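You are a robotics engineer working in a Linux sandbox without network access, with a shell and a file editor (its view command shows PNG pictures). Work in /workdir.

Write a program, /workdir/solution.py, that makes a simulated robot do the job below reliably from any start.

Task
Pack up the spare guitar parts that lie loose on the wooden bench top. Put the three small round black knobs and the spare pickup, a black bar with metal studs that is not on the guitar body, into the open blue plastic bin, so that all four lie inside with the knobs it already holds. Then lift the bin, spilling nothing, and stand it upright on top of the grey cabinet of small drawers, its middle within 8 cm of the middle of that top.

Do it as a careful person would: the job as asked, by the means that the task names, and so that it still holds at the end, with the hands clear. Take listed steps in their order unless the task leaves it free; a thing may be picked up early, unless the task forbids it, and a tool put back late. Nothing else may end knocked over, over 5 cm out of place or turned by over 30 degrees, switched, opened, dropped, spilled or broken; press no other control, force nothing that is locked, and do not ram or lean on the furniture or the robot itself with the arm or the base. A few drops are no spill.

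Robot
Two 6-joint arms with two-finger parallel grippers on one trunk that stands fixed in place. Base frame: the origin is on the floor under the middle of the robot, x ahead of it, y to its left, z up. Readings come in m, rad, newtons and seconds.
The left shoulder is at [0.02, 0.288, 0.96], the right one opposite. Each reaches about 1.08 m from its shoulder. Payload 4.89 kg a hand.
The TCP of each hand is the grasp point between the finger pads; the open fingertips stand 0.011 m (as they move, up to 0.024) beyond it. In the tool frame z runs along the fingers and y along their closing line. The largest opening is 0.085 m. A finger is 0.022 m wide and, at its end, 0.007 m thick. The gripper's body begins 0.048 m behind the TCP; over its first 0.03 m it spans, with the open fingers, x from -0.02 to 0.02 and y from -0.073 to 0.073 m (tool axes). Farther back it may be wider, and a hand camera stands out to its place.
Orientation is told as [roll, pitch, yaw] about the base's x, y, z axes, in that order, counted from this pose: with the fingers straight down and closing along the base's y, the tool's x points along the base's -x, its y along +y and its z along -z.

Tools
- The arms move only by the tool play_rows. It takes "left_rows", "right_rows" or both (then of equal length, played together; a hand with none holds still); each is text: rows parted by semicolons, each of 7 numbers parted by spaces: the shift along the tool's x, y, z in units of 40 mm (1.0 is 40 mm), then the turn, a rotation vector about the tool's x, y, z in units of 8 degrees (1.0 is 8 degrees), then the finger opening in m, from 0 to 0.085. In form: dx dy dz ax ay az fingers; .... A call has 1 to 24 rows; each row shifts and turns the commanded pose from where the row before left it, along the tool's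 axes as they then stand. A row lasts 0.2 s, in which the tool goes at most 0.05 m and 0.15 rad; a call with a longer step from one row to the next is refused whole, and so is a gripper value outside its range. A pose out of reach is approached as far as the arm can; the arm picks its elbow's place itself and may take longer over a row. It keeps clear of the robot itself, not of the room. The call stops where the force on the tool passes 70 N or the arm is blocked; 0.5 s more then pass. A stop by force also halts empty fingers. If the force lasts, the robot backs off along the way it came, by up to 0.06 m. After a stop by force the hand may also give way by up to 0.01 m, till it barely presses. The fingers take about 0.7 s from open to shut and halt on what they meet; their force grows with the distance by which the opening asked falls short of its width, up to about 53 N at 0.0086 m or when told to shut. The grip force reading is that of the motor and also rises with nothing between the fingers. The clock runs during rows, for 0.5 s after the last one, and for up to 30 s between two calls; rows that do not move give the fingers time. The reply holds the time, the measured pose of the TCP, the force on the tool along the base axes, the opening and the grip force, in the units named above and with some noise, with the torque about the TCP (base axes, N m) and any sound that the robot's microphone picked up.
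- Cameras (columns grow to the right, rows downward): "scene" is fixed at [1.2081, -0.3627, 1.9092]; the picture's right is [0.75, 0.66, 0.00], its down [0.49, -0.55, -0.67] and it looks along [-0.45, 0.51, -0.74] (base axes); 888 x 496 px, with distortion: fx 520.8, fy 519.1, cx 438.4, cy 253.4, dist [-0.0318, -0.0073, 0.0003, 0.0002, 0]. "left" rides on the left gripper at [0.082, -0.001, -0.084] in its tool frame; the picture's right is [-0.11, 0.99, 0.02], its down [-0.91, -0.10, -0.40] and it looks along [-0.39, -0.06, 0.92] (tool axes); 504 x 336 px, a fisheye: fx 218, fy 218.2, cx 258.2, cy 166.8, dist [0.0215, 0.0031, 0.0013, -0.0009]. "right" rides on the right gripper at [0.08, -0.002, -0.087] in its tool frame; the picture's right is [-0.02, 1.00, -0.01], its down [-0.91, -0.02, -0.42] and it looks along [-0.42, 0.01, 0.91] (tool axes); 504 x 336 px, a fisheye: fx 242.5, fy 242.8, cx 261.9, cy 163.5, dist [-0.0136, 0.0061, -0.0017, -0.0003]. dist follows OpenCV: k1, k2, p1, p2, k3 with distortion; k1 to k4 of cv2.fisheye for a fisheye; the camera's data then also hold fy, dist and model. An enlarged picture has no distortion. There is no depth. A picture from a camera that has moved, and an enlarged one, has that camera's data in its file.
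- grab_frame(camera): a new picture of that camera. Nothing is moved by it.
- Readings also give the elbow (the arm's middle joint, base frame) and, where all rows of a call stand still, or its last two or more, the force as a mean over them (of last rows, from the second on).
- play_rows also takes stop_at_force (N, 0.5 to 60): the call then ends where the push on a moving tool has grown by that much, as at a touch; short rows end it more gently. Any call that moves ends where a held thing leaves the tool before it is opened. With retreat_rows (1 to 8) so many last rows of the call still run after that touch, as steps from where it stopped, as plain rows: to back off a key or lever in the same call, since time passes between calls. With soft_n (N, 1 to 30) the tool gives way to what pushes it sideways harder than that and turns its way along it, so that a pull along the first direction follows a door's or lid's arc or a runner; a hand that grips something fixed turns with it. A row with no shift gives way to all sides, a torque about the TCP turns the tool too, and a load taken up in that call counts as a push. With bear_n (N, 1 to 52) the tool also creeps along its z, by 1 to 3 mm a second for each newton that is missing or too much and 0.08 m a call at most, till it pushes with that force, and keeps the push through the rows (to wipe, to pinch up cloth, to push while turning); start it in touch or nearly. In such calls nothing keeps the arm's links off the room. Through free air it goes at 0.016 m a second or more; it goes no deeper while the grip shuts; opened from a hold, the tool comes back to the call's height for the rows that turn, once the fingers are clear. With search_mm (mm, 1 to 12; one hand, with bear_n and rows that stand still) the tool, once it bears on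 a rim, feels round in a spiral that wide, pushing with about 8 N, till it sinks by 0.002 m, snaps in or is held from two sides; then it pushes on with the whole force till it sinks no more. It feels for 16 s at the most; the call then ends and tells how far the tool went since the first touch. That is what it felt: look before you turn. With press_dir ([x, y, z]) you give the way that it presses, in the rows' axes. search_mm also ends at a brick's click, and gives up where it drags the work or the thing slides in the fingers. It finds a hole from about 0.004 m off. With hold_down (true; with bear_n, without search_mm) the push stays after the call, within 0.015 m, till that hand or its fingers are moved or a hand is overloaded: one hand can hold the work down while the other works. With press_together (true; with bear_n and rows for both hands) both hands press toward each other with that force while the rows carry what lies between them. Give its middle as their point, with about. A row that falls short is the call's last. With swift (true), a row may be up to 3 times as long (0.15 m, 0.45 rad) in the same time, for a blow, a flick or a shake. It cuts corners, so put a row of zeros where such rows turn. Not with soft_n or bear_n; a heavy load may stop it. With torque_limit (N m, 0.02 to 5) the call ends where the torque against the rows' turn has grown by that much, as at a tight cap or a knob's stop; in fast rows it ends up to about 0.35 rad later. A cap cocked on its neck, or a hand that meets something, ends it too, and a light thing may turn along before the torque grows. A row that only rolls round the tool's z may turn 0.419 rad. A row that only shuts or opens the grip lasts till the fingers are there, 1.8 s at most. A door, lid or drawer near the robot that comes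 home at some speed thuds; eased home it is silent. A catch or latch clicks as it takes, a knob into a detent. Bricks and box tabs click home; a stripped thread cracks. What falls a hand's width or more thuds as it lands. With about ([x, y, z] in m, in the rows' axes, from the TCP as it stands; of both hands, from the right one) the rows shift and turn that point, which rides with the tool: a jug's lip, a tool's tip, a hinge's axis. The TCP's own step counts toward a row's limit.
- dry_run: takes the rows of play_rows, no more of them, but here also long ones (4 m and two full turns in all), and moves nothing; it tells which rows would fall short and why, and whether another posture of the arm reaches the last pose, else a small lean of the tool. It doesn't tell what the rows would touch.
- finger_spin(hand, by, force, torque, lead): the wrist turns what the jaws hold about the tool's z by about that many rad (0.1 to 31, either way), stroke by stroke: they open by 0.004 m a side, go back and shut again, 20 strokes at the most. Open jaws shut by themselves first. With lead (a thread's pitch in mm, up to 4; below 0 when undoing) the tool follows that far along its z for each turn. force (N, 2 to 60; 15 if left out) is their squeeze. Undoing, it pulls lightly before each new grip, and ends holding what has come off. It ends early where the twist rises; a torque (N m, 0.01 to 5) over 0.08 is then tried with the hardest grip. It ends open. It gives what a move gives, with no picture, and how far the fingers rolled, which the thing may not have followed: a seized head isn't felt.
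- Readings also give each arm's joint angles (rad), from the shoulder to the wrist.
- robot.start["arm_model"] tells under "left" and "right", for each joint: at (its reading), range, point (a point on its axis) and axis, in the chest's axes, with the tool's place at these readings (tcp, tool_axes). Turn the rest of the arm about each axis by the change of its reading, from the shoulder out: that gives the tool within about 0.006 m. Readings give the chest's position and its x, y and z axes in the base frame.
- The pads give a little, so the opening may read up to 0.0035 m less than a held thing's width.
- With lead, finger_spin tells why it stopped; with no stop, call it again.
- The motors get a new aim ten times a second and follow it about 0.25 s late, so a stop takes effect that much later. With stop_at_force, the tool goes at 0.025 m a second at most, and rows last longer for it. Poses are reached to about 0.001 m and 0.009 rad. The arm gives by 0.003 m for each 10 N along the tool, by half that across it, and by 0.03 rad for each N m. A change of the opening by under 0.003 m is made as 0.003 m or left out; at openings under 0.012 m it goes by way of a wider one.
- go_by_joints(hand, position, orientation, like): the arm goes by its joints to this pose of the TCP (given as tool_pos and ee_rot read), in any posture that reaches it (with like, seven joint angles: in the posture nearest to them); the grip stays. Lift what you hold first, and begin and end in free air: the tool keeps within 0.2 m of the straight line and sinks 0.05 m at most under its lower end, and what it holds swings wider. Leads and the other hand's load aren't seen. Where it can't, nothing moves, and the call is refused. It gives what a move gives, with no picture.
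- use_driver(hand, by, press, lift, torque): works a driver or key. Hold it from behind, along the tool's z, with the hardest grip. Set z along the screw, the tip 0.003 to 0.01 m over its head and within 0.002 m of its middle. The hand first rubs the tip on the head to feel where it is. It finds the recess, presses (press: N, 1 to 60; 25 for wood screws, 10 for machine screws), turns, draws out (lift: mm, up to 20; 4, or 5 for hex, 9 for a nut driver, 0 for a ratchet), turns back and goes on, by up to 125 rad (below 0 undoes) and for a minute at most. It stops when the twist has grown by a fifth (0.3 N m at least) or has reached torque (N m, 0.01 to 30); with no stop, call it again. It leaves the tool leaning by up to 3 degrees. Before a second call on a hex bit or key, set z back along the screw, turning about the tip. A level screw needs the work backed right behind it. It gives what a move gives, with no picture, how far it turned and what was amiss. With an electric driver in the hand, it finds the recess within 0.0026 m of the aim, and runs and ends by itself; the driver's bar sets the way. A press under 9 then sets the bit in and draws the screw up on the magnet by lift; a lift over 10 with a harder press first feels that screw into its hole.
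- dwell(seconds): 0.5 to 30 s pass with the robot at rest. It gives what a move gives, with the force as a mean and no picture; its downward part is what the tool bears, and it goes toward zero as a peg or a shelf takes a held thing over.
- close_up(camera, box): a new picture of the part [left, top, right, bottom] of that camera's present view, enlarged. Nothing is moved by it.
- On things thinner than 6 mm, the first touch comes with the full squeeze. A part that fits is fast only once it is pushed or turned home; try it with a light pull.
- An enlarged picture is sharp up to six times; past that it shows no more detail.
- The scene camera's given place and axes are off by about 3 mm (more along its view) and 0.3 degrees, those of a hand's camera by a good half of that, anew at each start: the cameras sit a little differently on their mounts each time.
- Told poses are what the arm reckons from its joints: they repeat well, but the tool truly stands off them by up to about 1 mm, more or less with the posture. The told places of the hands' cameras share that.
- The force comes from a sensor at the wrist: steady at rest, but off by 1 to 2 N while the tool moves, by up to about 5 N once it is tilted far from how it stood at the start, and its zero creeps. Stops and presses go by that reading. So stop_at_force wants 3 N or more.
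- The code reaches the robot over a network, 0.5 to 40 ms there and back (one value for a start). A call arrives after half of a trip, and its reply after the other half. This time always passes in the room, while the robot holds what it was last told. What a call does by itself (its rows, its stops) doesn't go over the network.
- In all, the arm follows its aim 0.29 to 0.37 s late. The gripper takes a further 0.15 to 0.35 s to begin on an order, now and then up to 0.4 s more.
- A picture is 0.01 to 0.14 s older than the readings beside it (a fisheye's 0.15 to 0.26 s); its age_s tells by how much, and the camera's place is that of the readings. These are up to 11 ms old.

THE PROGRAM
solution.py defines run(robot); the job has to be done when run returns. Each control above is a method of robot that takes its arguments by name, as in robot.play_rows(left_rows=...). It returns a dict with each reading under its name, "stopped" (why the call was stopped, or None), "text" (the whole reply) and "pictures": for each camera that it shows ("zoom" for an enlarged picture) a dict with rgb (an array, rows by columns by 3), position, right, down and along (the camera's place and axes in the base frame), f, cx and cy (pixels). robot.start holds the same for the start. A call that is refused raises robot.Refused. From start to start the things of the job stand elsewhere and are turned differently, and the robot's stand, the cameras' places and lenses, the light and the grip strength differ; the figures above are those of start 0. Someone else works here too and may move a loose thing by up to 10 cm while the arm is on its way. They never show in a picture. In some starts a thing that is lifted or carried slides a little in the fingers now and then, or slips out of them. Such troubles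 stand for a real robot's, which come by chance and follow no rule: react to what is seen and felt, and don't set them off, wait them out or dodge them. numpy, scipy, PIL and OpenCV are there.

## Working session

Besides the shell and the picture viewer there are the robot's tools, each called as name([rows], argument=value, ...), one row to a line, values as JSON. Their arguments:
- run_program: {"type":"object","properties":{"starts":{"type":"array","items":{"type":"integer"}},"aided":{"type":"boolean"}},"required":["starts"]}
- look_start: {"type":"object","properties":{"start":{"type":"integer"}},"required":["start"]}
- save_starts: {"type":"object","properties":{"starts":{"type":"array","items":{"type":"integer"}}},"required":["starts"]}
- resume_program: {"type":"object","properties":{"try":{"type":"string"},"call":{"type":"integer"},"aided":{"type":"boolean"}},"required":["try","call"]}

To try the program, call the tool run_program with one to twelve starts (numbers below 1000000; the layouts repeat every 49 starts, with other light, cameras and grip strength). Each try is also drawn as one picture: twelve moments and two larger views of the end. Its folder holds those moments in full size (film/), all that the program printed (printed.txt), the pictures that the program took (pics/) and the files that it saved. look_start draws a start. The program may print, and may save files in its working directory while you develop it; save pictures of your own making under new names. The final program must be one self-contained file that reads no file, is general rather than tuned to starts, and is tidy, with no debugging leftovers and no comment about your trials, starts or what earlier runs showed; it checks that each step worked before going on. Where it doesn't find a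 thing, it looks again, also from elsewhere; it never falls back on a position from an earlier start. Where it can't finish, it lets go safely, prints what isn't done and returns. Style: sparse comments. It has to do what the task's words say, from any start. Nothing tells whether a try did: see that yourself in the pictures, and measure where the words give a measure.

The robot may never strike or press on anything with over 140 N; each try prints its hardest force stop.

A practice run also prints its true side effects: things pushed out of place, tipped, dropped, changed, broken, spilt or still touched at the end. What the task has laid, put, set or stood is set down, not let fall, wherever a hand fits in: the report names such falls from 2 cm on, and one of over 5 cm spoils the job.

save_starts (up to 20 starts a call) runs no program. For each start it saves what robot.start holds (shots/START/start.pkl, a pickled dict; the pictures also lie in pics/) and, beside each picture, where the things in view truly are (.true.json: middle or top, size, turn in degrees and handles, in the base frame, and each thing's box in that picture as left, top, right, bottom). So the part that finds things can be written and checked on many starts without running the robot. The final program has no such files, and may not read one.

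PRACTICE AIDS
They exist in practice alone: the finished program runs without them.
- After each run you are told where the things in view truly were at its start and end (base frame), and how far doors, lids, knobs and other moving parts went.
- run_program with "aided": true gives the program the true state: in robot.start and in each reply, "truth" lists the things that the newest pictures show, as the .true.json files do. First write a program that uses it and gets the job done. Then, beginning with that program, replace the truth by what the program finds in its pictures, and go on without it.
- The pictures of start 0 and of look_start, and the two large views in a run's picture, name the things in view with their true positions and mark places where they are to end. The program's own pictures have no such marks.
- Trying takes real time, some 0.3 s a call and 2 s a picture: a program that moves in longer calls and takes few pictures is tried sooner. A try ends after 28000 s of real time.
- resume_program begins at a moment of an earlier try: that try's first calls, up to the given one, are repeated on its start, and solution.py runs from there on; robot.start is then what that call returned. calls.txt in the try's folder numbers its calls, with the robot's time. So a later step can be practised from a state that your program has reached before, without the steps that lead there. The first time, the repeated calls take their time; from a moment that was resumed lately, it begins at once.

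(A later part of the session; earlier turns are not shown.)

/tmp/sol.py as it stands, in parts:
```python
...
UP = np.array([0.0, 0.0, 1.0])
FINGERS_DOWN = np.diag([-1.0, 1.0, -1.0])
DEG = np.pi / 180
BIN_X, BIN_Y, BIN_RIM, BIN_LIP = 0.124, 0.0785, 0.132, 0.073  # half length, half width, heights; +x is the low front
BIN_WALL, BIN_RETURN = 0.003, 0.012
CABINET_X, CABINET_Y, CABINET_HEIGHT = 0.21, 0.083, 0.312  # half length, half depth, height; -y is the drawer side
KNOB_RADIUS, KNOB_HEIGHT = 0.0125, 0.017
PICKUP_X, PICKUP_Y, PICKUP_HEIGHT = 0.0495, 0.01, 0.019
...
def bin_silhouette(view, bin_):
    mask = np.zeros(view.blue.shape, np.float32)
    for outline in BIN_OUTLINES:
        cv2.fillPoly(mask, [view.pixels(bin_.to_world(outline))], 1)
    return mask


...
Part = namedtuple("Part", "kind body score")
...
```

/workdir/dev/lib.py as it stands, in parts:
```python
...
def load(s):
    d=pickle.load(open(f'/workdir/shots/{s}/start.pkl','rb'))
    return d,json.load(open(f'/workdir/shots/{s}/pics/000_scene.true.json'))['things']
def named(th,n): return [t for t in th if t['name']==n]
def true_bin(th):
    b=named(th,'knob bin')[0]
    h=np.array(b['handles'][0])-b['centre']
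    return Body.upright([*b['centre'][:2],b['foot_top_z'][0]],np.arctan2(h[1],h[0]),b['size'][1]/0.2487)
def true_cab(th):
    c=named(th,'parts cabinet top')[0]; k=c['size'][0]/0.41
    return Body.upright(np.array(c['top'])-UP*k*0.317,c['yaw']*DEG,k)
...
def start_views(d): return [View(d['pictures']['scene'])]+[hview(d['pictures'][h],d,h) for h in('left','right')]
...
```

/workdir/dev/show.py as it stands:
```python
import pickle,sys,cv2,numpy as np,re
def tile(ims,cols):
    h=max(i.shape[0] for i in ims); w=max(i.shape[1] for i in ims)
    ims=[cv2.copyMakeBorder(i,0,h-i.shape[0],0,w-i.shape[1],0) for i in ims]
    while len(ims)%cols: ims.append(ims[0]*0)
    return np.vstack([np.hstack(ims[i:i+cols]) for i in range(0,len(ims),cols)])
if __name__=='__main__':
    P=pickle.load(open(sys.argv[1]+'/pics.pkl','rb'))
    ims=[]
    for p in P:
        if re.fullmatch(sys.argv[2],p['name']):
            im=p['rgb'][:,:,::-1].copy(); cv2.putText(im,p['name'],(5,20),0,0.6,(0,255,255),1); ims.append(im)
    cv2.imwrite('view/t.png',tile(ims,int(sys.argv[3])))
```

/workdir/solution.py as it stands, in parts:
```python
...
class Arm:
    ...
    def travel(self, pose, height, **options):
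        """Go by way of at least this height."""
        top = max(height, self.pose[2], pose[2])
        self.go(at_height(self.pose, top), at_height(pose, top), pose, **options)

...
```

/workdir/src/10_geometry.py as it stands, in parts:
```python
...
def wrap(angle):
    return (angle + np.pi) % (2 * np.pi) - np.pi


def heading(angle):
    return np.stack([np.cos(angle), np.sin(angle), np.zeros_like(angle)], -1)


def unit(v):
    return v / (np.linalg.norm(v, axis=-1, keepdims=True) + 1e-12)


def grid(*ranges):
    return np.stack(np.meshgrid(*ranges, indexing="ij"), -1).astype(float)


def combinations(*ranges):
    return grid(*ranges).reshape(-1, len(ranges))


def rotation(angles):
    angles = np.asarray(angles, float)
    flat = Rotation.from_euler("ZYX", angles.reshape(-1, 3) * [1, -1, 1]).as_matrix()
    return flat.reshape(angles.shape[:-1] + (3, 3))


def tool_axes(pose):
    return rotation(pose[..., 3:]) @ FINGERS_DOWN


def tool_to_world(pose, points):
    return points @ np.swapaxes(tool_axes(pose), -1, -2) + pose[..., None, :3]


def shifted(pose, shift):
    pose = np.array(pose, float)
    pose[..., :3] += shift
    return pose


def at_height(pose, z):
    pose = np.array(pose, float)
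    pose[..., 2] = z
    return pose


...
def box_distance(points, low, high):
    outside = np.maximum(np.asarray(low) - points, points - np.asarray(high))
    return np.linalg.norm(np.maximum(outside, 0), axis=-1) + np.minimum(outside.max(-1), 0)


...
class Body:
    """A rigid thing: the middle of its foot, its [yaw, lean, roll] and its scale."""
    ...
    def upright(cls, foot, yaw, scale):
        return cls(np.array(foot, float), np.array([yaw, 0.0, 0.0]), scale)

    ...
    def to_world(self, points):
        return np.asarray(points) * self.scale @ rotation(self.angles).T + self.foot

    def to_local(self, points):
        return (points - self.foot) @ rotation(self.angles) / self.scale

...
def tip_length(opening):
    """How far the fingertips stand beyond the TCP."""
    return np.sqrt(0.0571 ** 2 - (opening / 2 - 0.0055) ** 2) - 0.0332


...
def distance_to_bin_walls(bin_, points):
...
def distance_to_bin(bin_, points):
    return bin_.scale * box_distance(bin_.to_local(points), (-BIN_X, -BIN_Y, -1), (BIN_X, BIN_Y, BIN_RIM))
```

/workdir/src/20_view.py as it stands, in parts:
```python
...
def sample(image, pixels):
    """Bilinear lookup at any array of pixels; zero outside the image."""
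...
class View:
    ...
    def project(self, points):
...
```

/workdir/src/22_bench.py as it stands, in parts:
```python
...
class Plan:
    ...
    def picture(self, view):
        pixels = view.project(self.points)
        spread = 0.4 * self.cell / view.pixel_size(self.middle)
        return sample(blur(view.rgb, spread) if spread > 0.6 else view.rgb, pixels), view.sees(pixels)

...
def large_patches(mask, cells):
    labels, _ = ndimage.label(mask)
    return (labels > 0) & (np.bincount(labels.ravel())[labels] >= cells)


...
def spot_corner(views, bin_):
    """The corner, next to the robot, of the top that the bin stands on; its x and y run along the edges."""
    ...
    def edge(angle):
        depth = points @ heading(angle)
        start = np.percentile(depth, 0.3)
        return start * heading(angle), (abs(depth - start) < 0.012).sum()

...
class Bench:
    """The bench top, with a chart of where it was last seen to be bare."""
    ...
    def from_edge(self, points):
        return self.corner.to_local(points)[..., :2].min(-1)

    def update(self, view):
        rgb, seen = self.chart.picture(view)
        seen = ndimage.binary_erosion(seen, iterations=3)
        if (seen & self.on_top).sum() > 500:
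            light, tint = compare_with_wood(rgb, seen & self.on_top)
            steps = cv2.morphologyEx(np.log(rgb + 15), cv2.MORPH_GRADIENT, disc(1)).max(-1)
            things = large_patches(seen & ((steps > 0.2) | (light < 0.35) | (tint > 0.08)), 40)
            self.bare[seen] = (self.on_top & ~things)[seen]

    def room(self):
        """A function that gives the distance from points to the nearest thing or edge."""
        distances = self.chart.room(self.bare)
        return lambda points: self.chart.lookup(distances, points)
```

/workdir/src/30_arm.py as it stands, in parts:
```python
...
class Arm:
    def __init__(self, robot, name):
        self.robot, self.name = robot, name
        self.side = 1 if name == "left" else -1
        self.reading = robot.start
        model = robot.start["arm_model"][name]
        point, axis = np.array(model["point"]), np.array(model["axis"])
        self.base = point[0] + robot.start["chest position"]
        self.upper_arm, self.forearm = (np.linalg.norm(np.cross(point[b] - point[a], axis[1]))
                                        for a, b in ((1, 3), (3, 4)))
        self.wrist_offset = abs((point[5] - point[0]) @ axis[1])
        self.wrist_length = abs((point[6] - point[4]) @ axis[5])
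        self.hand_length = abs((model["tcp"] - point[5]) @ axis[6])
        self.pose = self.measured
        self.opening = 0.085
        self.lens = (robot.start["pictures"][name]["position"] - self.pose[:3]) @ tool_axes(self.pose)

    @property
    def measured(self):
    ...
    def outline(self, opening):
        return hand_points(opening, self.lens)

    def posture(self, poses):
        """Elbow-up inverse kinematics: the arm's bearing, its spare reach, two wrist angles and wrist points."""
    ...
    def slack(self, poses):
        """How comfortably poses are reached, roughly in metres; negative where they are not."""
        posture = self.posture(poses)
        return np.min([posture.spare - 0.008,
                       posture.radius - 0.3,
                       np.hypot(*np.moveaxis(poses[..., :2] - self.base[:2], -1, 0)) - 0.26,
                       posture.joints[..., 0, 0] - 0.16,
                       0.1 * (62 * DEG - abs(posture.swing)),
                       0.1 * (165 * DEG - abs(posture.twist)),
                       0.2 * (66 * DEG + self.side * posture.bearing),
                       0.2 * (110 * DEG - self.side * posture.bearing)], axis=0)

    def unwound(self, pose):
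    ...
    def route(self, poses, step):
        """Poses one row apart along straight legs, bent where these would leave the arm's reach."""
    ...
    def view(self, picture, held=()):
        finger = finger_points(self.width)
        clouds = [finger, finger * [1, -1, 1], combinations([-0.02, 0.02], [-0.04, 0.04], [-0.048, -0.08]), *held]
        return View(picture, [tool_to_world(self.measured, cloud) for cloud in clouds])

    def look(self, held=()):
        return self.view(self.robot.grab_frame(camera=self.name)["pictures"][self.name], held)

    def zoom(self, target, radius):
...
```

View /workdir/view/t.png

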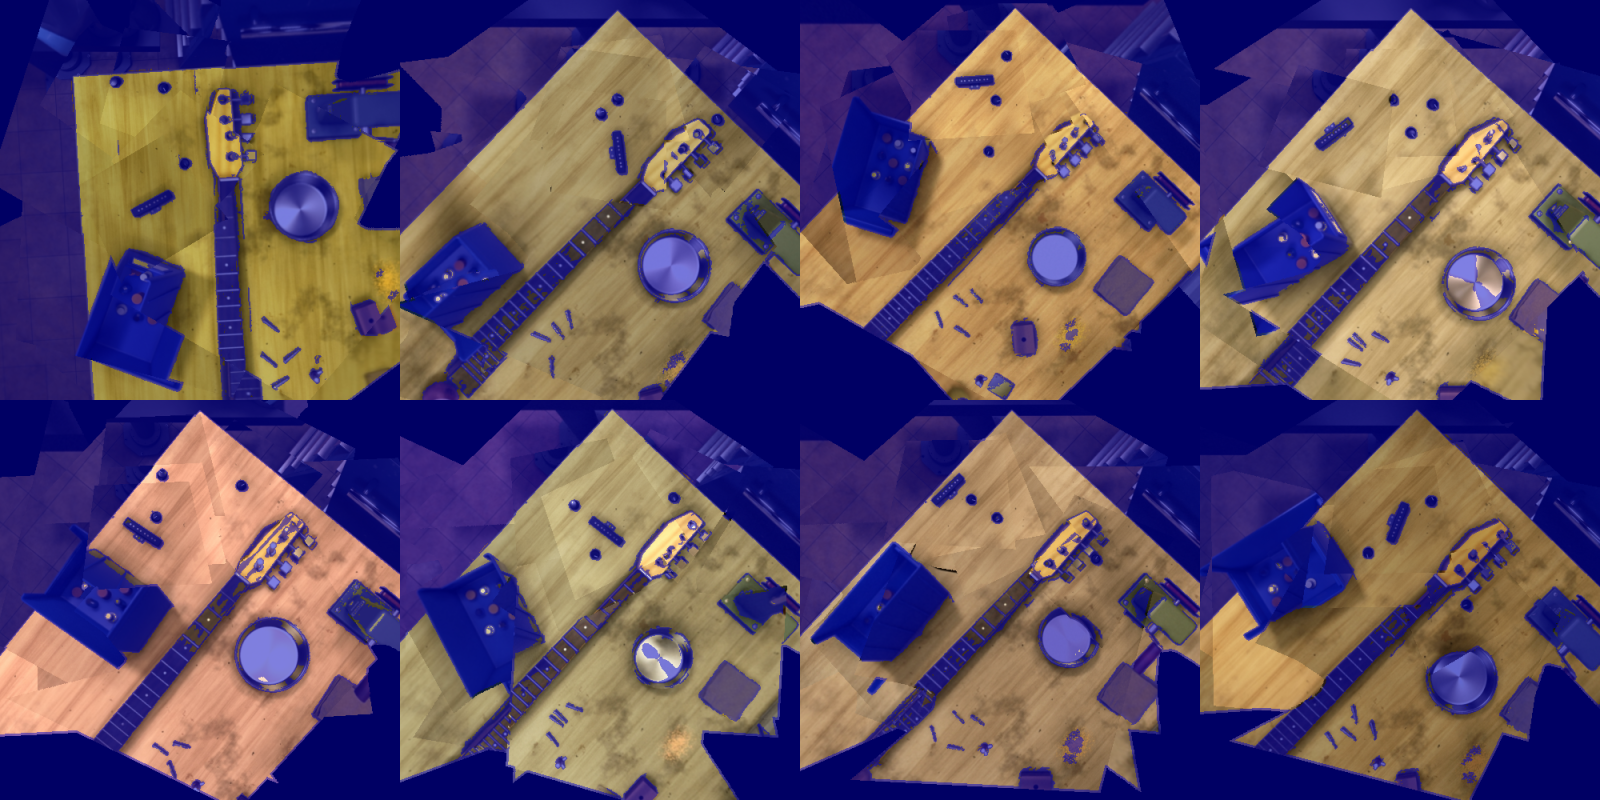

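```bash
cd /workdir && python - <<'EOF'
p='src/22_bench.py'; s=open(p).read()
s=s.replace('''    def update(self, view):
        rgb, seen = self.chart.picture(view)
        seen = ndimage.binary_erosion(seen, iterations=3)
''','''    def update(self, view, bin_):
        rgb, seen = self.chart.picture(view)
        behind_bin = sample(bin_silhouette(view, bin_), view.project(self.chart.points)) > 0
        seen = ndimage.binary_erosion(seen & ~behind_bin, iterations=5)
''').replace('''            self.bare[seen] = (self.on_top & ~things)[seen]
''','''            self.bare[seen] = (self.on_top & ~things)[seen]
        self.bare |= self.on_top & ~seen & (distance_to_bin(bin_, self.chart.points) < 0.015)
''').replace("self.chart.room(self.bare)","self.chart.room(large_patches(self.bare, 4000))")
open(p,'w').write(s)
p='src/30_arm.py'; s=open(p).read()
s=s.replace('''        self.opening = 0.085
''','''        self.opening = 0.085
        self.last_bearing = 110 * DEG
        self.other_hand = self.base * [1, -1, 1]
''')
s=s.replace('''                       0.2 * (110 * DEG - self.side * posture.bearing)], axis=0)
''','''                       0.2 * (self.last_bearing - self.side * posture.bearing),
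                       level_distance(poses, self.other_hand) - 0.25,
                       level_distance(posture.joints, self.other_hand).min(-1) - 0.25], axis=0)

    def keep_shoulder_off(self, bench):
        """Limit the outward swing where it would bring the shoulder's housing against the bench's edge."""
        depth = self.base[2] - bench.height
        bearings = np.arange(0, 110) * DEG
        half_width = np.sqrt(max(0.061 ** 2 - depth ** 2, 0))
        housing = (self.base + 0.2 * heading(self.side * (bearings - np.pi / 2))
                   + half_width * heading(self.side * bearings))
        self.last_bearing = bearings[(bench.from_edge(housing) > 0) & (half_width > 0)].min(initial=110 * DEG)

    def rest_pose(self, height):
        direction = self.side * min(25 * DEG, self.last_bearing - 27 * DEG)
        return np.array([*(self.base + 0.35 * heading(direction))[:2], height, direction, 0, 0])
''').replace("np.hypot(*np.moveaxis(poses[..., :2] - self.base[:2], -1, 0)) - 0.26","level_distance(poses, self.base) - 0.26")
s=s.replace('''    def look(self, held=()):
''','''    def look(self, held=()):
        self.reading = self.robot.dwell(seconds=0.5)
''')
open(p,'w').write(s)
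p='src/10_geometry.py'; s=open(p).read()
s=s.replace('''def grid(*ranges):''','''def level_distance(a, b):
    return np.linalg.norm(a[..., :2] - b[..., :2], axis=-1)


def grid(*ranges):''').replace('''def shifted(''','''def world_to_tool(pose, points):
    return (points - pose[:3]) @ tool_axes(pose)


def shifted(''')
open(p,'w').write(s)
EOF
cat > src/40_plans.py <<'EOF'
# ---------------------------------------------------------------- planning

Choice = namedtuple("Choice", "cost pose")
Carry = namedtuple("Carry", "cost start end")
Pinch = namedtuple("Pinch", "width gap half_size")
PINCHES = {"knob": Pinch(0.0215, 0.002, (KNOB_RADIUS, KNOB_RADIUS, KNOB_HEIGHT / 2)),
           "pickup": Pinch(0.02, 0.006, (PICKUP_X, PICKUP_Y, PICKUP_HEIGHT / 2))}
PICK_PLAY, RELEASE_PLAY, WALL_OPENING = 0.017, 0.008, 0.045


def shortfall(value, wanted):
    return np.maximum(1 - value / wanted, 0)


def cheapest(cost, poses, possible):
    if not possible.any():
        return Choice(np.inf, None)
    best = np.where(possible, cost, np.inf).argmin()
    return Choice(cost[best], poses[best])


def part_hull(part):
    """Points round the part's bottom, then the same round its top."""
    x, y, z = PINCHES[part.kind].half_size
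    ring = heading(np.arange(8) * np.pi / 4) if part.kind == "knob" else combinations(np.linspace(-1, 1, 8), [-1, 1], [0])
    return part.body.to_world(np.vstack([ring, ring + 2 * UP]) * [x, y, z])


def crowding(hand, room, height):
    """A penalty for having points of the hand over other things: the lower, the worse."""
    weight = np.interp(hand[..., 2] - height, [0.02, 0.05, 0.06, 0.2], [1, 0.5, 0.12, 0.05])
    penalty = np.minimum(shortfall(room(hand), 0.004), 4) * weight
    return penalty.max(-1) + 5 * penalty.mean(-1)


def plan_pick(arm, part, lean, bin_, room, failed):
    body, pinch = part.body, PINCHES[part.kind]
    width = pinch.width * body.scale
    yaw, aside = combinations(body.yaw + np.arange(0, 360, 10 if part.kind == "knob" else 180) * DEG,
                              [-0.004, 0, 0.004]).T
    poses = np.outer(yaw, [0, 0, 0, 1, 0, 0]) + [0, 0, 0, 0, lean, 0]
    pad = tool_to_world(poses, UP * tip_length(width) + [(0, 0, -0.005), (0.011, 0, 0), (-0.011, 0, 0)])
    poses[:, :3] = body.foot + aside[:, None] * heading(yaw) - pad[:, 0]
    poses[:, 2] = body.foot[2] + pinch.gap - pad[..., 2].min(1)
    hand = tool_to_world(poses, arm.outline(width + PICK_PLAY))
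    from_bin = distance_to_bin(bin_, hand).min(1)
    slack = np.minimum(arm.slack(poses), arm.slack(shifted(poses, UP * 0.08)))
    cost = (3 * lean ** 2 + 60 * abs(aside) + 0.5 * crowding(hand, room, body.foot[2]) + 2 * shortfall(from_bin, 0.025)
            + shortfall(slack, 0.03) + 0.05 * abs(arm.posture(poses).twist))
    for pose in failed:
        cost += (level_distance(pose, poses) < 0.03) * (0.5 + np.cos(2 * (yaw - pose[3])) + 0.2 * np.cos(yaw - pose[3]))
    return cheapest(cost, poses, (from_bin > 0.006) & (slack > 0))


def plan_release(arm, held, opening, bin_, floor_room, failed=()):
    """Where to let go of the points `held` (tool axes): low over free floor, with the hand clear of the walls."""
    angles = combinations(np.arange(-180, 180, 15), np.arange(-30, 31, 6), np.arange(-24, 25, 6)) * DEG
    angles = angles[np.hypot(angles[:, 1], angles[:, 2]) < 32 * DEG]
    turn = np.swapaxes(rotation(angles) @ FINGERS_DOWN, 1, 2)
    middle, half = held.mean(0), len(held) // 2
    part, hand = (held - middle) @ turn, (arm.outline(opening) - middle) @ turn
    tips = (combinations([-0.011, 0, 0.011], np.outer([-1, 1], opening / 2 + np.array([0, 0.012])).ravel(),
                         [tip_length(opening)]) - middle) @ turn
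    both = np.concatenate([part, hand], 1)
    rise = part[:, half] - part[:, 0]
    tilt = np.arccos(np.clip(unit(rise)[:, 2], -1, 1))
    places = combinations(np.arange(-0.105, 0.09, 0.006), np.arange(-0.06, 0.061, 0.004), [0]) * bin_.scale
    inner = (np.array([BIN_X, BIN_Y]) - BIN_WALL) * bin_.scale
    best = Choice(np.inf, None)
    for fall, fall_cost in ((0.004, 0), (0.009, 0.2), (0.014, 0.6), (0.018, 1.5), (0.03, 5)):
        if fall_cost > best.cost:
            break
        z = BIN_WALL * bin_.scale + np.linalg.norm(rise[0]) / 2 + fall
        inside = (both[..., 2:] + z < BIN_RIM * bin_.scale + 0.004) * both[..., :2]
        clearance = np.minimum(inner + places[:, :2] + inside.min(1)[:, None],
                               inner - places[:, :2] - inside.max(1)[:, None]).min(-1)
        off_floor = both[..., 2].min(1) + z > BIN_WALL * bin_.scale + 0.001
        way, place = np.nonzero((clearance > 0.002) & (off_floor & (tilt < 40 * DEG))[:, None])
        if not len(way):
            continue
        spots = places[place] + UP * z
        poses = np.hstack([bin_.to_world((spots - middle @ turn[way]) / bin_.scale), angles[way] + [bin_.yaw, 0, 0]])
        slack = np.minimum(arm.slack(poses), arm.slack(shifted(poses, UP * 0.15)))
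        room = floor_room((spots[:, None] + part[way, :half]) / bin_.scale).min(1)
        tip_room = floor_room((spots[:, None] + tips[way]) / bin_.scale)
        tip_room = np.maximum(tip_room, tips[way, :, 2] + z - 0.025 * bin_.scale).min(1)
        cost = (fall_cost + 2.5 * shortfall(clearance[way, place], 0.009) + 1.5 * shortfall(room, 0.005)
                + 0.5 * shortfall(tip_room, 0.004) + 2 * tilt[way] ** 2 + shortfall(slack, 0.025)
                + 12 * np.minimum(spots[:, 0] / bin_.scale + 0.105, 0.08))
        for pose in failed:
            cost += 2.0 * (level_distance(pose, poses) < 0.012) * (abs(wrap(poses[:, 3:] - pose[3:])).max(1) < 0.3)
        best = min(best, cheapest(cost, poses, slack > 0), key=lambda choice: choice.cost)
    return best


def plan_transfer(arm, part, bin_, room, floor_room, failed=()):
    """The pick that is best together with the release that it allows."""
    picks = [plan_pick(arm, part, lean, bin_, room, failed) for lean in np.arange(-36, 37, 12) * DEG]
    opening = PINCHES[part.kind].width * part.body.scale + RELEASE_PLAY
    best = Choice(np.inf, None)
    for pick in sorted(picks, key=lambda choice: choice.cost)[:3]:
        if pick.cost < best.cost:
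            release = plan_release(arm, world_to_tool(pick.pose, part_hull(part)), opening, bin_, floor_room)
            if pick.cost + release.cost < best.cost:
                best = Choice(pick.cost + release.cost, pick.pose)
    return best


def wall_grips(arm, scale):
    """Poses that pinch the rim of a bin standing at the origin, as deep as the hand fits, with their costs."""
    x, y = (BIN_X - BIN_WALL / 2) * scale, (BIN_Y - BIN_WALL / 2) * scale
    spots = [(-way * short, side * y, np.arccos(way), 8 * short)
             for side in (-1, 1) for way in (-1, 1) for short in (0, 0.02, 0.035, 0.05)]
    spots += [(-x, 0, way * np.pi / 2, 0.5) for way in (-1, 1)]
    bin_, hand = Body.upright(np.zeros(3), 0, scale), arm.outline(WALL_OPENING)
    depths = np.arange(0.02, -0.001, -0.002)
    grips, costs = [], []
    for *place, yaw, cost in spots:
        for lean in np.arange(0, 71, 5) * DEG:
            poses = np.array([[*place, BIN_RIM * scale - depth, yaw, lean, 0] for depth in depths])
            fits = distance_to_bin_walls(bin_, tool_to_world(poses, hand)).min(1) > 0.002
            if fits.any():
                grips.append(poses[fits.argmax()])
                costs.append(cost + 0.3 * lean + 1.2 * shortfall(depths[fits.argmax()], 0.02) ** 2)
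    return np.array(grips), np.array(costs)


def grips_at(grips, stands):
    """The grips on bins that stand at [x, y, z, yaw]; one row of poses for each stand."""
    poses = np.tile(grips, (len(stands), 1, 1))
    poses[..., :3] = grips[:, :3] @ np.swapaxes(rotation(np.outer(stands[:, 3], [1, 0, 0])), 1, 2)
    poses[..., :4] += stands[:, None]
    return poses


def headroom(arm, poses, cabinet):
    """How far the wrist keeps from the space over the cabinet that a shelf may take up."""
    joints = cabinet.to_local(arm.posture(poses).joints)
    return cabinet.scale * box_distance(joints, (-0.3, -0.04, CABINET_HEIGHT + 0.27), (2, 1, 2)).min(-1) - 0.075


def plan_carry(arm, bin_, stands, stand_costs, height, cabinet):
    """The best grip and stand to take the bin to, with its foot at this height on the way."""
    grips, costs = wall_grips(arm, bin_.scale)
    starts = grips_at(grips, np.array([[*bin_.foot, bin_.yaw]]))[0]
    ends = grips_at(grips, stands)
    lifted, arriving = shifted(starts, UP * min(0.06, height - bin_.foot[2])), at_height(ends, grips[:, 2] + height)
    start_slack = np.minimum(arm.slack(starts), arm.slack(lifted))
    end_slack = np.min([arm.slack(ends), arm.slack(arriving), headroom(arm, arriving, cabinet)], axis=0)
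    cost = costs + stand_costs[:, None] + 0.6 * shortfall(start_slack, 0.025) + 0.8 * shortfall(end_slack, 0.025)
    cost[(end_slack < 0) | (start_slack < 0)] = np.inf
    for stand, grip in zip(*np.unravel_index(np.argsort(cost, axis=None)[:200], cost.shape)):
        if np.isinf(cost[stand, grip]):
            break
        path = arm.route([lifted[grip], at_height(lifted[grip], arriving[stand, grip, 2]), arriving[stand, grip]], 0.03)
        if min(arm.slack(path).min(), headroom(arm, path, cabinet).min()) > -0.003:
            return Carry(cost[stand, grip], starts[grip], ends[stand, grip])
    return Carry(np.inf, None, None)


def plan_shelving(arm, bin_, cabinet):
    along, forward, turn = combinations([0, 0.02, -0.02, 0.04, -0.04], [0, -0.015], np.arange(0, 360, 7.5) * DEG).T
    feet = cabinet.to_world(np.stack([along, forward, np.full_like(along, CABINET_HEIGHT)], 1))
    costs = 8 * abs(along) + 15 * abs(forward) + 0.3 * abs(np.sin(turn))
    return plan_carry(arm, bin_, np.column_stack([feet, cabinet.yaw + turn]), costs, feet[0, 2] + 0.04, cabinet)


EOF
cd dev; cat >> lib.py <<'EOF'
def fake_arms(d,B):
    rob=types.SimpleNamespace(start=d); A=[Arm(rob,n) for n in('left','right')]
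    for a in A: a.keep_shoulder_off(B)
    for a,o in(A,A[::-1]): a.other_hand=o.rest_pose(B.height+0.48)
    return A
def true_parts(th,z,k):
    return [Part(kind,Body.upright([*t['centre'][:2],z],t['yaw']*DEG,k),2) for kind,n in(('knob','control knob'),('pickup','spare pickup')) for t in named(th,n)]
EOF
cat > t11.py <<'EOF'
from lib import *
from multiprocessing import Pool
def one(s):
    d,th=load(s); b=true_bin(th); c=true_cab(th); B=Bench(spot_corner(start_views(d),b)); A=fake_arms(d,B)
    room=lambda p: np.ones(p.shape[:-1]); fr=lambda p: -0.035-p[...,0]
    t=time.time(); o='%2d s%.2f lim %3.0f '%(s,b.scale,A[0].last_bearing/DEG)
    for p in true_parts(th,b.foot[2],b.scale):
        o+=' %4.1f/%4.1f'%tuple(plan_transfer(a,p,b,room,fr).cost for a in A)
    t1=time.time(); k=plan_shelving(A[0],b,c)
    o+=' | %.1f'%k.cost
    if k.cost<99:
        g=b.to_local(k.start[:3]); ps=A[0].posture(k.end)
        o+=' grip %s yaw %4.0f lean %2.0f end %s hd %3.0f bear %2.0f spare %.3f'%((g-[0,0,BIN_RIM]).round(3),wrap(k.start[3]-b.yaw)/DEG,k.start[4]/DEG,c.to_local(tool_to_world(k.end,world_to_tool(k.start,b.foot[None]))[0])[:2].round(3),wrap(k.end[3]-c.yaw-np.pi/2)/DEG,ps.bearing/DEG,ps.spare)
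    return o+' t %.0f %.1f'%(t1-t,time.time()-t1)
with Pool(4) as P: print('\n'.join(P.map(one,range(39))))
EOF
nproc; OMP_NUM_THREADS=1 python t11.py
```

```text
2
 0 s0.92 lim 110   0.5/ 0.5  0.5/ 0.5  0.5/ 0.5  1.2/ 0.7 | 0.6 grip [ 0.022  0.077 -0.02 ] yaw -180 lean 50 end [0. 0.] hd -67 bear 23 spare 0.052 t 34 1.5
 1 s0.90 lim 110   0.5/ 0.5  0.5/ 0.5  0.5/ 0.5  0.9/ 0.9 | 0.5 grip [-0.     0.077 -0.016] yaw -180 lean 40 end [0. 0.] hd -60 bear 24 spare 0.053 t 31 1.5
 2 s0.99 lim 110   inf/ inf  inf/ 0.4  inf/ 0.4  inf/ 0.8 | 1.1 grip [-0.051 -0.077 -0.014] yaw    0 lean 55 end [-0.02  0.  ] hd -60 bear 30 spare 0.056 t 62 1.5
 3 s0.99 lim 110   0.6/ inf  0.6/ 0.4  0.6/ 0.4  1.4/ 0.8 | 1.4 grip [ 0.051  0.077 -0.014] yaw -180 lean 55 end [-0.02  -0.015] hd -52 bear 24 spare 0.055 t 30 1.5
 4 s1.00 lim 110  16.8/ 0.3 16.8/ inf 16.7/ 0.3 22.6/ 0.9 | 1.4 grip [ 0.05   0.077 -0.014] yaw -180 lean 55 end [-0.04 -0.  ] hd -45 bear 33 spare 0.056 t 59 1.5
 5 s0.88 lim 110   2.3/ 0.6  2.2/ 0.8  2.2/ 0.5  6.3/ 0.8 | 0.6 grip [-0.    -0.077 -0.023] yaw    0 lean 35 end [0. 0.] hd -52 bear 23 spare 0.052 t 44 1.6
 6 s1.01 lim  22   0.4/ 0.4  0.4/ 0.4  0.4/ inf  1.2/ 1.2 | 3.0 grip [ 0.049 -0.077 -0.008] yaw -180 lean 60 end [-0.02  -0.015] hd   8 bear 22 spare 0.033 t 30 1.5
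 7 s0.99 lim 110   0.3/ 0.4  0.3/ 0.4  0.2/ 0.4  0.8/ 0.8 | 1.0 grip [ 0.05  -0.077 -0.018] yaw -180 lean 50 end [-0. -0.] hd -15 bear 24 spare 0.058 t 29 1.5
 8 s1.00 lim 110   1.1/ 0.4  1.1/ 0.4  1.1/ 0.4  3.7/ 0.8 | 0.9 grip [-0.05  -0.077 -0.014] yaw    0 lean 55 end [0. 0.] hd -60 bear 30 spare 0.057 t 42 1.4
 9 s1.00 lim  17   0.4/ 0.3  inf/ inf  0.4/ inf  1.3/ 0.9 | 1.9 grip [ 0.035  0.077 -0.014] yaw -180 lean 55 end [ 0.    -0.015] hd -30 bear 16 spare 0.033 t 20 1.5
10 s0.99 lim 110   0.9/ 0.2  0.9/ 0.3  0.9/ 0.2  1.7/ 0.9 | 1.1 grip [ 0.05   0.077 -0.014] yaw -180 lean 55 end [0. 0.] hd -53 bear 29 spare 0.052 t 38 1.4
11 s0.91 lim 110   0.5/ 0.5  0.5/ 0.5  0.5/ 0.5  0.9/ 0.7 | 0.5 grip [-0.022 -0.077 -0.022] yaw    0 lean 35 end [0. 0.] hd -60 bear 26 spare 0.074 t 31 1.4
12 s1.00 lim 110   0.4/ 1.1  0.4/ 0.3  0.4/ 0.3  0.9/ 0.8 | 1.9 grip [-0.05  -0.077 -0.008] yaw    0 lean 60 end [-0.04  -0.015] hd -52 bear 36 spare 0.057 t 30 1.4
13 s0.88 lim 110   0.8/ 0.5  0.8/ 0.5  0.8/ 0.5  2.6/ 1.0 | 0.4 grip [ 0.    -0.077 -0.023] yaw    0 lean 40 end [0. 0.] hd -60 bear 30 spare 0.078 t 34 1.5
14 s0.99 lim 110   1.3/ 0.5  0.8/ 0.3  0.8/ 0.3  1.5/ 0.8 | 1.0 grip [ 0.051  0.077 -0.014] yaw -180 lean 55 end [0. 0.] hd -52 bear 27 spare 0.056 t 34 1.5
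15 s0.92 lim 110   0.5/ inf  0.5/ 0.5  0.5/ 0.5  0.7/ 0.7 | 0.5 grip [ 0.022  0.077 -0.022] yaw -180 lean 45 end [0. 0.] hd -67 bear 30 spare 0.056 t 28 1.5
16 s0.91 lim 110   inf/ 0.5  inf/ 0.5  inf/ 0.5  inf/ 0.7 | 1.2 grip [ 0.055 -0.077 -0.02 ] yaw -180 lean 50 end [0. 0.] hd -30 bear 19 spare 0.053 t 58 1.5
17 s1.01 lim 110   inf/ inf  0.4/ inf  0.3/ inf  0.9/ inf | 1.8 grip [ 0.05   0.077 -0.014] yaw -180 lean 55 end [-0.04  -0.015] hd -45 bear 78 spare 0.050 t 11 1.4
18 s0.90 lim 110   0.5/ inf  0.5/ 0.5  0.5/ 0.5  1.7/ 2.5 | 0.4 grip [-0.    -0.077 -0.022] yaw    0 lean 40 end [0. 0.] hd -60 bear 22 spare 0.065 t 27 1.6
19 s0.92 lim 110   0.5/ inf  0.5/ 0.5  0.5/ 0.5  0.7/ 0.8 | 0.5 grip [-0.022 -0.077 -0.022] yaw    0 lean 45 end [0. 0.] hd -68 bear 32 spare 0.055 t 27 1.5
20 s0.89 lim 110   0.5/ 0.5  0.5/ 0.5  0.5/ 0.5  1.0/ 1.0 | 0.4 grip [-0.    -0.077 -0.02 ] yaw    0 lean 35 end [0. 0.] hd -52 bear 18 spare 0.068 t 28 1.5
21 s0.99 lim 110   0.4/ 0.6  0.4/ 0.4  0.4/ 0.4  1.6/ 0.8 | 1.1 grip [-0.122 -0.    -0.014] yaw   90 lean 55 end [-0.    -0.015] hd   0 bear 21 spare 0.054 t 30 1.4
22 s1.00 lim 110   0.9/ 0.4  0.8/ 0.4  0.8/ 0.4  1.7/ 0.8 | 1.3 grip [ 0.05   0.077 -0.014] yaw -180 lean 55 end [-0.04  0.  ] hd -52 bear 24 spare 0.056 t 41 1.4
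23 s0.97 lim 110   0.5/ 0.8  0.5/ 0.5  0.7/ 0.7  0.8/ 0.8 | 0.7 grip [-0.021 -0.077 -0.014] yaw    0 lean 55 end [0. 0.] hd -60 bear 29 spare 0.057 t 25 1.4
24 s0.87 lim 110   0.5/ 0.5  0.6/ 0.5  0.5/ 0.5  0.8/ 0.8 | 0.4 grip [-0.    -0.077 -0.023] yaw    0 lean 35 end [0. 0.] hd -52 bear 29 spare 0.076 t 27 1.5
25 s1.02 lim 110   0.4/ 0.4  0.4/ 0.4  0.4/ 0.4  1.4/ 0.8 | 2.3 grip [-0.049  0.077 -0.014] yaw    0 lean 55 end [-0.04  -0.015] hd  -7 bear 23 spare 0.046 t 35 1.4
26 s1.01 lim 110   5.7/ inf  5.8/ inf  5.7/ inf 15.0/ inf | 1.1 grip [ 0.05   0.077 -0.014] yaw -180 lean 55 end [0. 0.] hd -52 bear 64 spare 0.054 t 62 1.4
27 s0.87 lim 110   0.5/ 0.5  0.5/ 0.5  0.5/ 0.5  1.0/ 0.8 | 0.4 grip [-0.    -0.077 -0.023] yaw    0 lean 35 end [0. 0.] hd -52 bear 14 spare 0.061 t 27 1.5
28 s0.91 lim 110   9.5/ 0.5  9.3/ 0.5  9.3/ 0.5 14.9/ 0.9 | 0.4 grip [-0.     0.077 -0.022] yaw -180 lean 45 end [0. 0.] hd -60 bear 22 spare 0.055 t 59 1.4
29 s0.88 lim 110   0.5/ 0.5  0.5/ 0.5  0.7/ 0.6  1.0/ 0.9 | 0.4 grip [-0.     0.077 -0.023] yaw -180 lean 35 end [-0.  0.] hd -52 bear 12 spare 0.054 t 28 1.2
30 s0.88 lim 110   1.2/ 0.5  1.2/ 0.5  1.2/ 0.5  3.0/ 1.0 | 0.4 grip [-0.    -0.077 -0.023] yaw    0 lean 45 end [ 0. -0.] hd -60 bear 15 spare 0.058 t 36 1.6
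31 s1.00 lim 110   0.3/ 0.2  0.3/ 0.3  0.4/ 0.4  0.8/ 0.8 | 1.4 grip [ 0.05   0.077 -0.014] yaw -180 lean 55 end [-0.02  -0.015] hd -52 bear 26 spare 0.057 t 24 1.5
32 s0.97 lim 110   0.4/ 0.5  2.6/ 0.8  0.4/ 0.5  0.8/ 0.8 | 0.5 grip [ 0.021  0.077 -0.021] yaw -180 lean 45 end [-0. -0.] hd -67 bear 33 spare 0.057 t 27 1.5
33 s1.01 lim 110   0.4/ 1.0  0.4/ 0.4  0.4/ 0.4  2.0/ 0.9 | 1.9 grip [ 0.05   0.077 -0.008] yaw -180 lean 60 end [-0.04  -0.015] hd -52 bear 30 spare 0.056 t 27 1.4
34 s1.02 lim 110   0.4/ inf  0.4/ inf  0.4/ inf  1.8/ inf | 0.8 grip [ 0.034  0.077 -0.014] yaw -180 lean 55 end [0. 0.] hd -60 bear 70 spare 0.063 t 45 1.4
35 s0.99 lim 110   4.6/ 0.3  4.6/ 0.3  4.6/ 0.3 11.2/ 0.8 | 0.7 grip [-0.035 -0.077 -0.018] yaw    0 lean 50 end [ 0. -0.] hd -52 bear 26 spare 0.056 t 32 0.7
36 s1.02 lim 110   0.4/ 0.6  0.4/ 0.4  0.6/ 0.6  0.9/ 0.8 | 2.1 grip [ 0.049  0.077 -0.008] yaw -180 lean 60 end [-0.04  -0.015] hd -45 bear 24 spare 0.051 t 22 0.7
37 s0.89 lim 110   2.2/ 0.5  2.2/ 0.5  2.2/ 0.5  8.2/ 1.0 | 0.5 grip [ 0.     0.077 -0.018] yaw    0 lean 35 end [-0. -0.] hd  15 bear 15 spare 0.061 t 21 0.7
38 s0.88 lim 110   0.5/ 0.5  0.6/ inf  0.5/ 0.5  0.8/ 0.8 | 0.4 grip [ 0.    -0.077 -0.023] yaw    0 lean 40 end [0. 0.] hd -60 bear 31 spare 0.124 t 12 0.8
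```

```bash
cd /workdir/dev; cat > t12.py <<'EOF'
from lib import *
R=[]
for s in range(39):
    d,th=load(s)
    for t in named(th,'control knob'):
        v=np.array(t['centre'][:2])-[0.06,0.42]; R.append((np.hypot(*v),s,np.arctan2(v[1],v[0])/DEG,*t['centre'],np.hypot(*(v+[0,0.84]))))
for r in sorted(R)[:7]+[r for r in R if r[1]==9]: print(np.round(r,3))
EOF
python t12.py; cd ..; cat > dev/e5.py <<'EOF'
def run(robot):
    L,R=Arm(robot,'left'),Arm(robot,'right'); z0=true_bin(robot.start['truth']).foot[2]
    R.travel(R.rest_pose(z0+0.48),0)
    def dry(a,*poses):
        path=a.route([a.pose,*poses],0.1); axes=tool_axes(path)
        sh=np.einsum("ni,nij->nj",np.diff(path[:,:3],axis=0),axes[:-1])/0.04
        tu=Rotation.from_matrix(np.swapaxes(axes[:-1],1,2)@axes[1:]).as_rotvec()/(8*DEG)
        r=robot.dry_run(**{a.name+'_rows':';'.join(' '.join('%.5f'%v for v in(*s,*t,0.04)) for s,t in zip(sh,tu))})
        k=[(k,v) for k,v in r.items() if 'would fall short' in k]
        return k
    seen=set()
    for rad in(0.21,0.235,0.26,0.29):
      for ln in(0,20):
        o=''
        for yaw in range(-135,181,45):
            lean=ln*DEG*(1 if abs(yaw)>90 else -1 if abs(yaw)<90 else 0)
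            p=np.array([*(L.base+rad*heading(-15*DEG))[:2],z0+0.026,(yaw-15)*DEG,lean,0])
            k=dry(L,shifted(p,UP*0.25),p); o+=' %d:%s'%(yaw,'X' if k else 'ok')
            if k and len(seen)<3: seen.add(str(k)[:300])
        print(rad,ln,o)
    print(seen)
    for back in(25,-10):
        L.travel(np.array([*(L.base+0.35*heading(back*DEG))[:2],z0+0.48,back*DEG,0,0]),0)
        for x in(0.25,0.35,0.5):
            print(back,x,[(y,'X' if dry(R,np.array([x,y,z0+0.2,1.2,0,0]),np.array([x,y,z0+0.026,1.2,0,0])) else 'ok') for y in(0,0.08,0.16,0.24,0.3)])
EOF
cat src/*.py dev/rec.py dev/e5.py > solution.py
```

```text
[  0.23    9.    -47.643   0.215   0.25    0.911   0.688]
[ 0.235 17.     7.095  0.293  0.449  0.919  0.9  ]
[  0.245  32.    -25.102   0.282   0.316   0.882   0.769]
[  0.274  14.    -56.774   0.21    0.191   0.903   0.629]
[ 0.288 17.    30.93   0.307  0.568  0.919  1.018]
[  0.289  35.    -43.315   0.27    0.222   0.901   0.675]
[ 0.293 34.    19.733  0.336  0.519  0.914  0.979]
[  0.471   9.    -46.72    0.383   0.077   0.911   0.593]
[  0.23    9.    -47.643   0.215   0.25    0.911   0.688]
[  0.448   9.    -31.599   0.442   0.185   0.911   0.716]
```

run_program(starts=[17], aided=true)

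```text
start 17: the program ran to its end; ended at 9 s after 97 calls; force stops 0; side effects: none; picture: runs/009_start17/film.png
truly, at the start (base frame, m): control knob middle [0.293, 0.449, 0.919], turned -34.0 degrees; knob bin middle [0.852, 0.51, 0.978], turned -110.0 degrees; control knob middle [0.307, 0.568, 0.919], turned 28.0 degrees; control knob middle [0.498, 0.622, 0.919], turned -25.0 degrees; spare pickup middle [0.603, 0.543, 0.921], turned 119.0 degrees; parts cabinet top top [0.482, 1.318, 1.232], turned 4.0 degrees
truly, at the end (base frame, m): control knob middle [0.293, 0.449, 0.919], turned -34.0 degrees; knob bin middle [0.852, 0.51, 0.978], turned -110.0 degrees; control knob middle [0.307, 0.568, 0.919], turned 28.0 degrees; control knob middle [0.498, 0.622, 0.919], turned -25.0 degrees; spare pickup middle [0.603, 0.543, 0.921], turned 119.0 degrees; parts cabinet top top [0.482, 1.318, 1.232], turned 4.0 degrees
0.21 0  -135:ok -90:ok -45:X 0:ok 45:ok 90:ok 135:ok 180:ok
0.21 20  -135:X -90:ok -45:ok 0:ok 45:ok 90:ok 135:ok 180:ok
0.235 0  -135:ok -90:ok -45:ok 0:ok 45:ok 90:ok 135:ok 180:ok
0.235 20  -135:ok -90:ok -45:ok 0:ok 45:ok 90:ok 135:ok 180:ok
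0.26 0  -135:ok -90:ok -45:ok 0:ok 45:ok 90:ok 135:ok 180:ok
0.26 20  -135:ok -90:ok -45:ok 0:ok 45:ok 90:ok 135:ok 180:ok
0.29 0  -135:ok -90:ok -45:ok 0:ok 45:ok 90:ok 135:ok 180:ok
0.29 20  -135:ok -90:ok -45:ok 0:ok 45:ok 90:ok 135:ok 180:ok
{"[('left hand would fall short', 'row 10, 11, 12 (row 10: joint 6 at its end (1 is at the shoulder); short by 0.01 m and 0.017 rad; no clear posture reaches the last pose from here; it does with the tool turned by [0.209, 0.122, -0.087] rad about the base axes)')]", '[(\'left hand would fall short\', "row 6 (row 6: the arm would meet the robot\'s body; short by 0.003 m and 0.0 rad; no clear posture reaches the last pose from here; it does with the tool turned by [-0.14, 0.227, 0.0] rad about the base axes)")]'}
25 0.25 [(0, 'ok'), (0.08, 'ok'), (0.16, 'ok'), (0.24, 'X'), (0.3, 'X')]
25 0.35 [(0, 'ok'), (0.08, 'ok'), (0.16, 'ok'), (0.24, 'ok'), (0.3, 'ok')]
25 0.5 [(0, 'ok'), (0.08, 'ok'), (0.16, 'ok'), (0.24, 'ok'), (0.3, 'ok')]
-10 0.25 [(0, 'ok'), (0.08, 'ok'), (0.16, 'ok'), (0.24, 'ok'), (0.3, 'ok')]
-10 0.35 [(0, 'ok'), (0.08, 'ok'), (0.16, 'ok'), (0.24, 'ok'), (0.3, 'ok')]
-10 0.5 [(0, 'ok'), (0.08, 'ok'), (0.16, 'ok'), (0.24, 'ok'), (0.3, 'ok')]
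```

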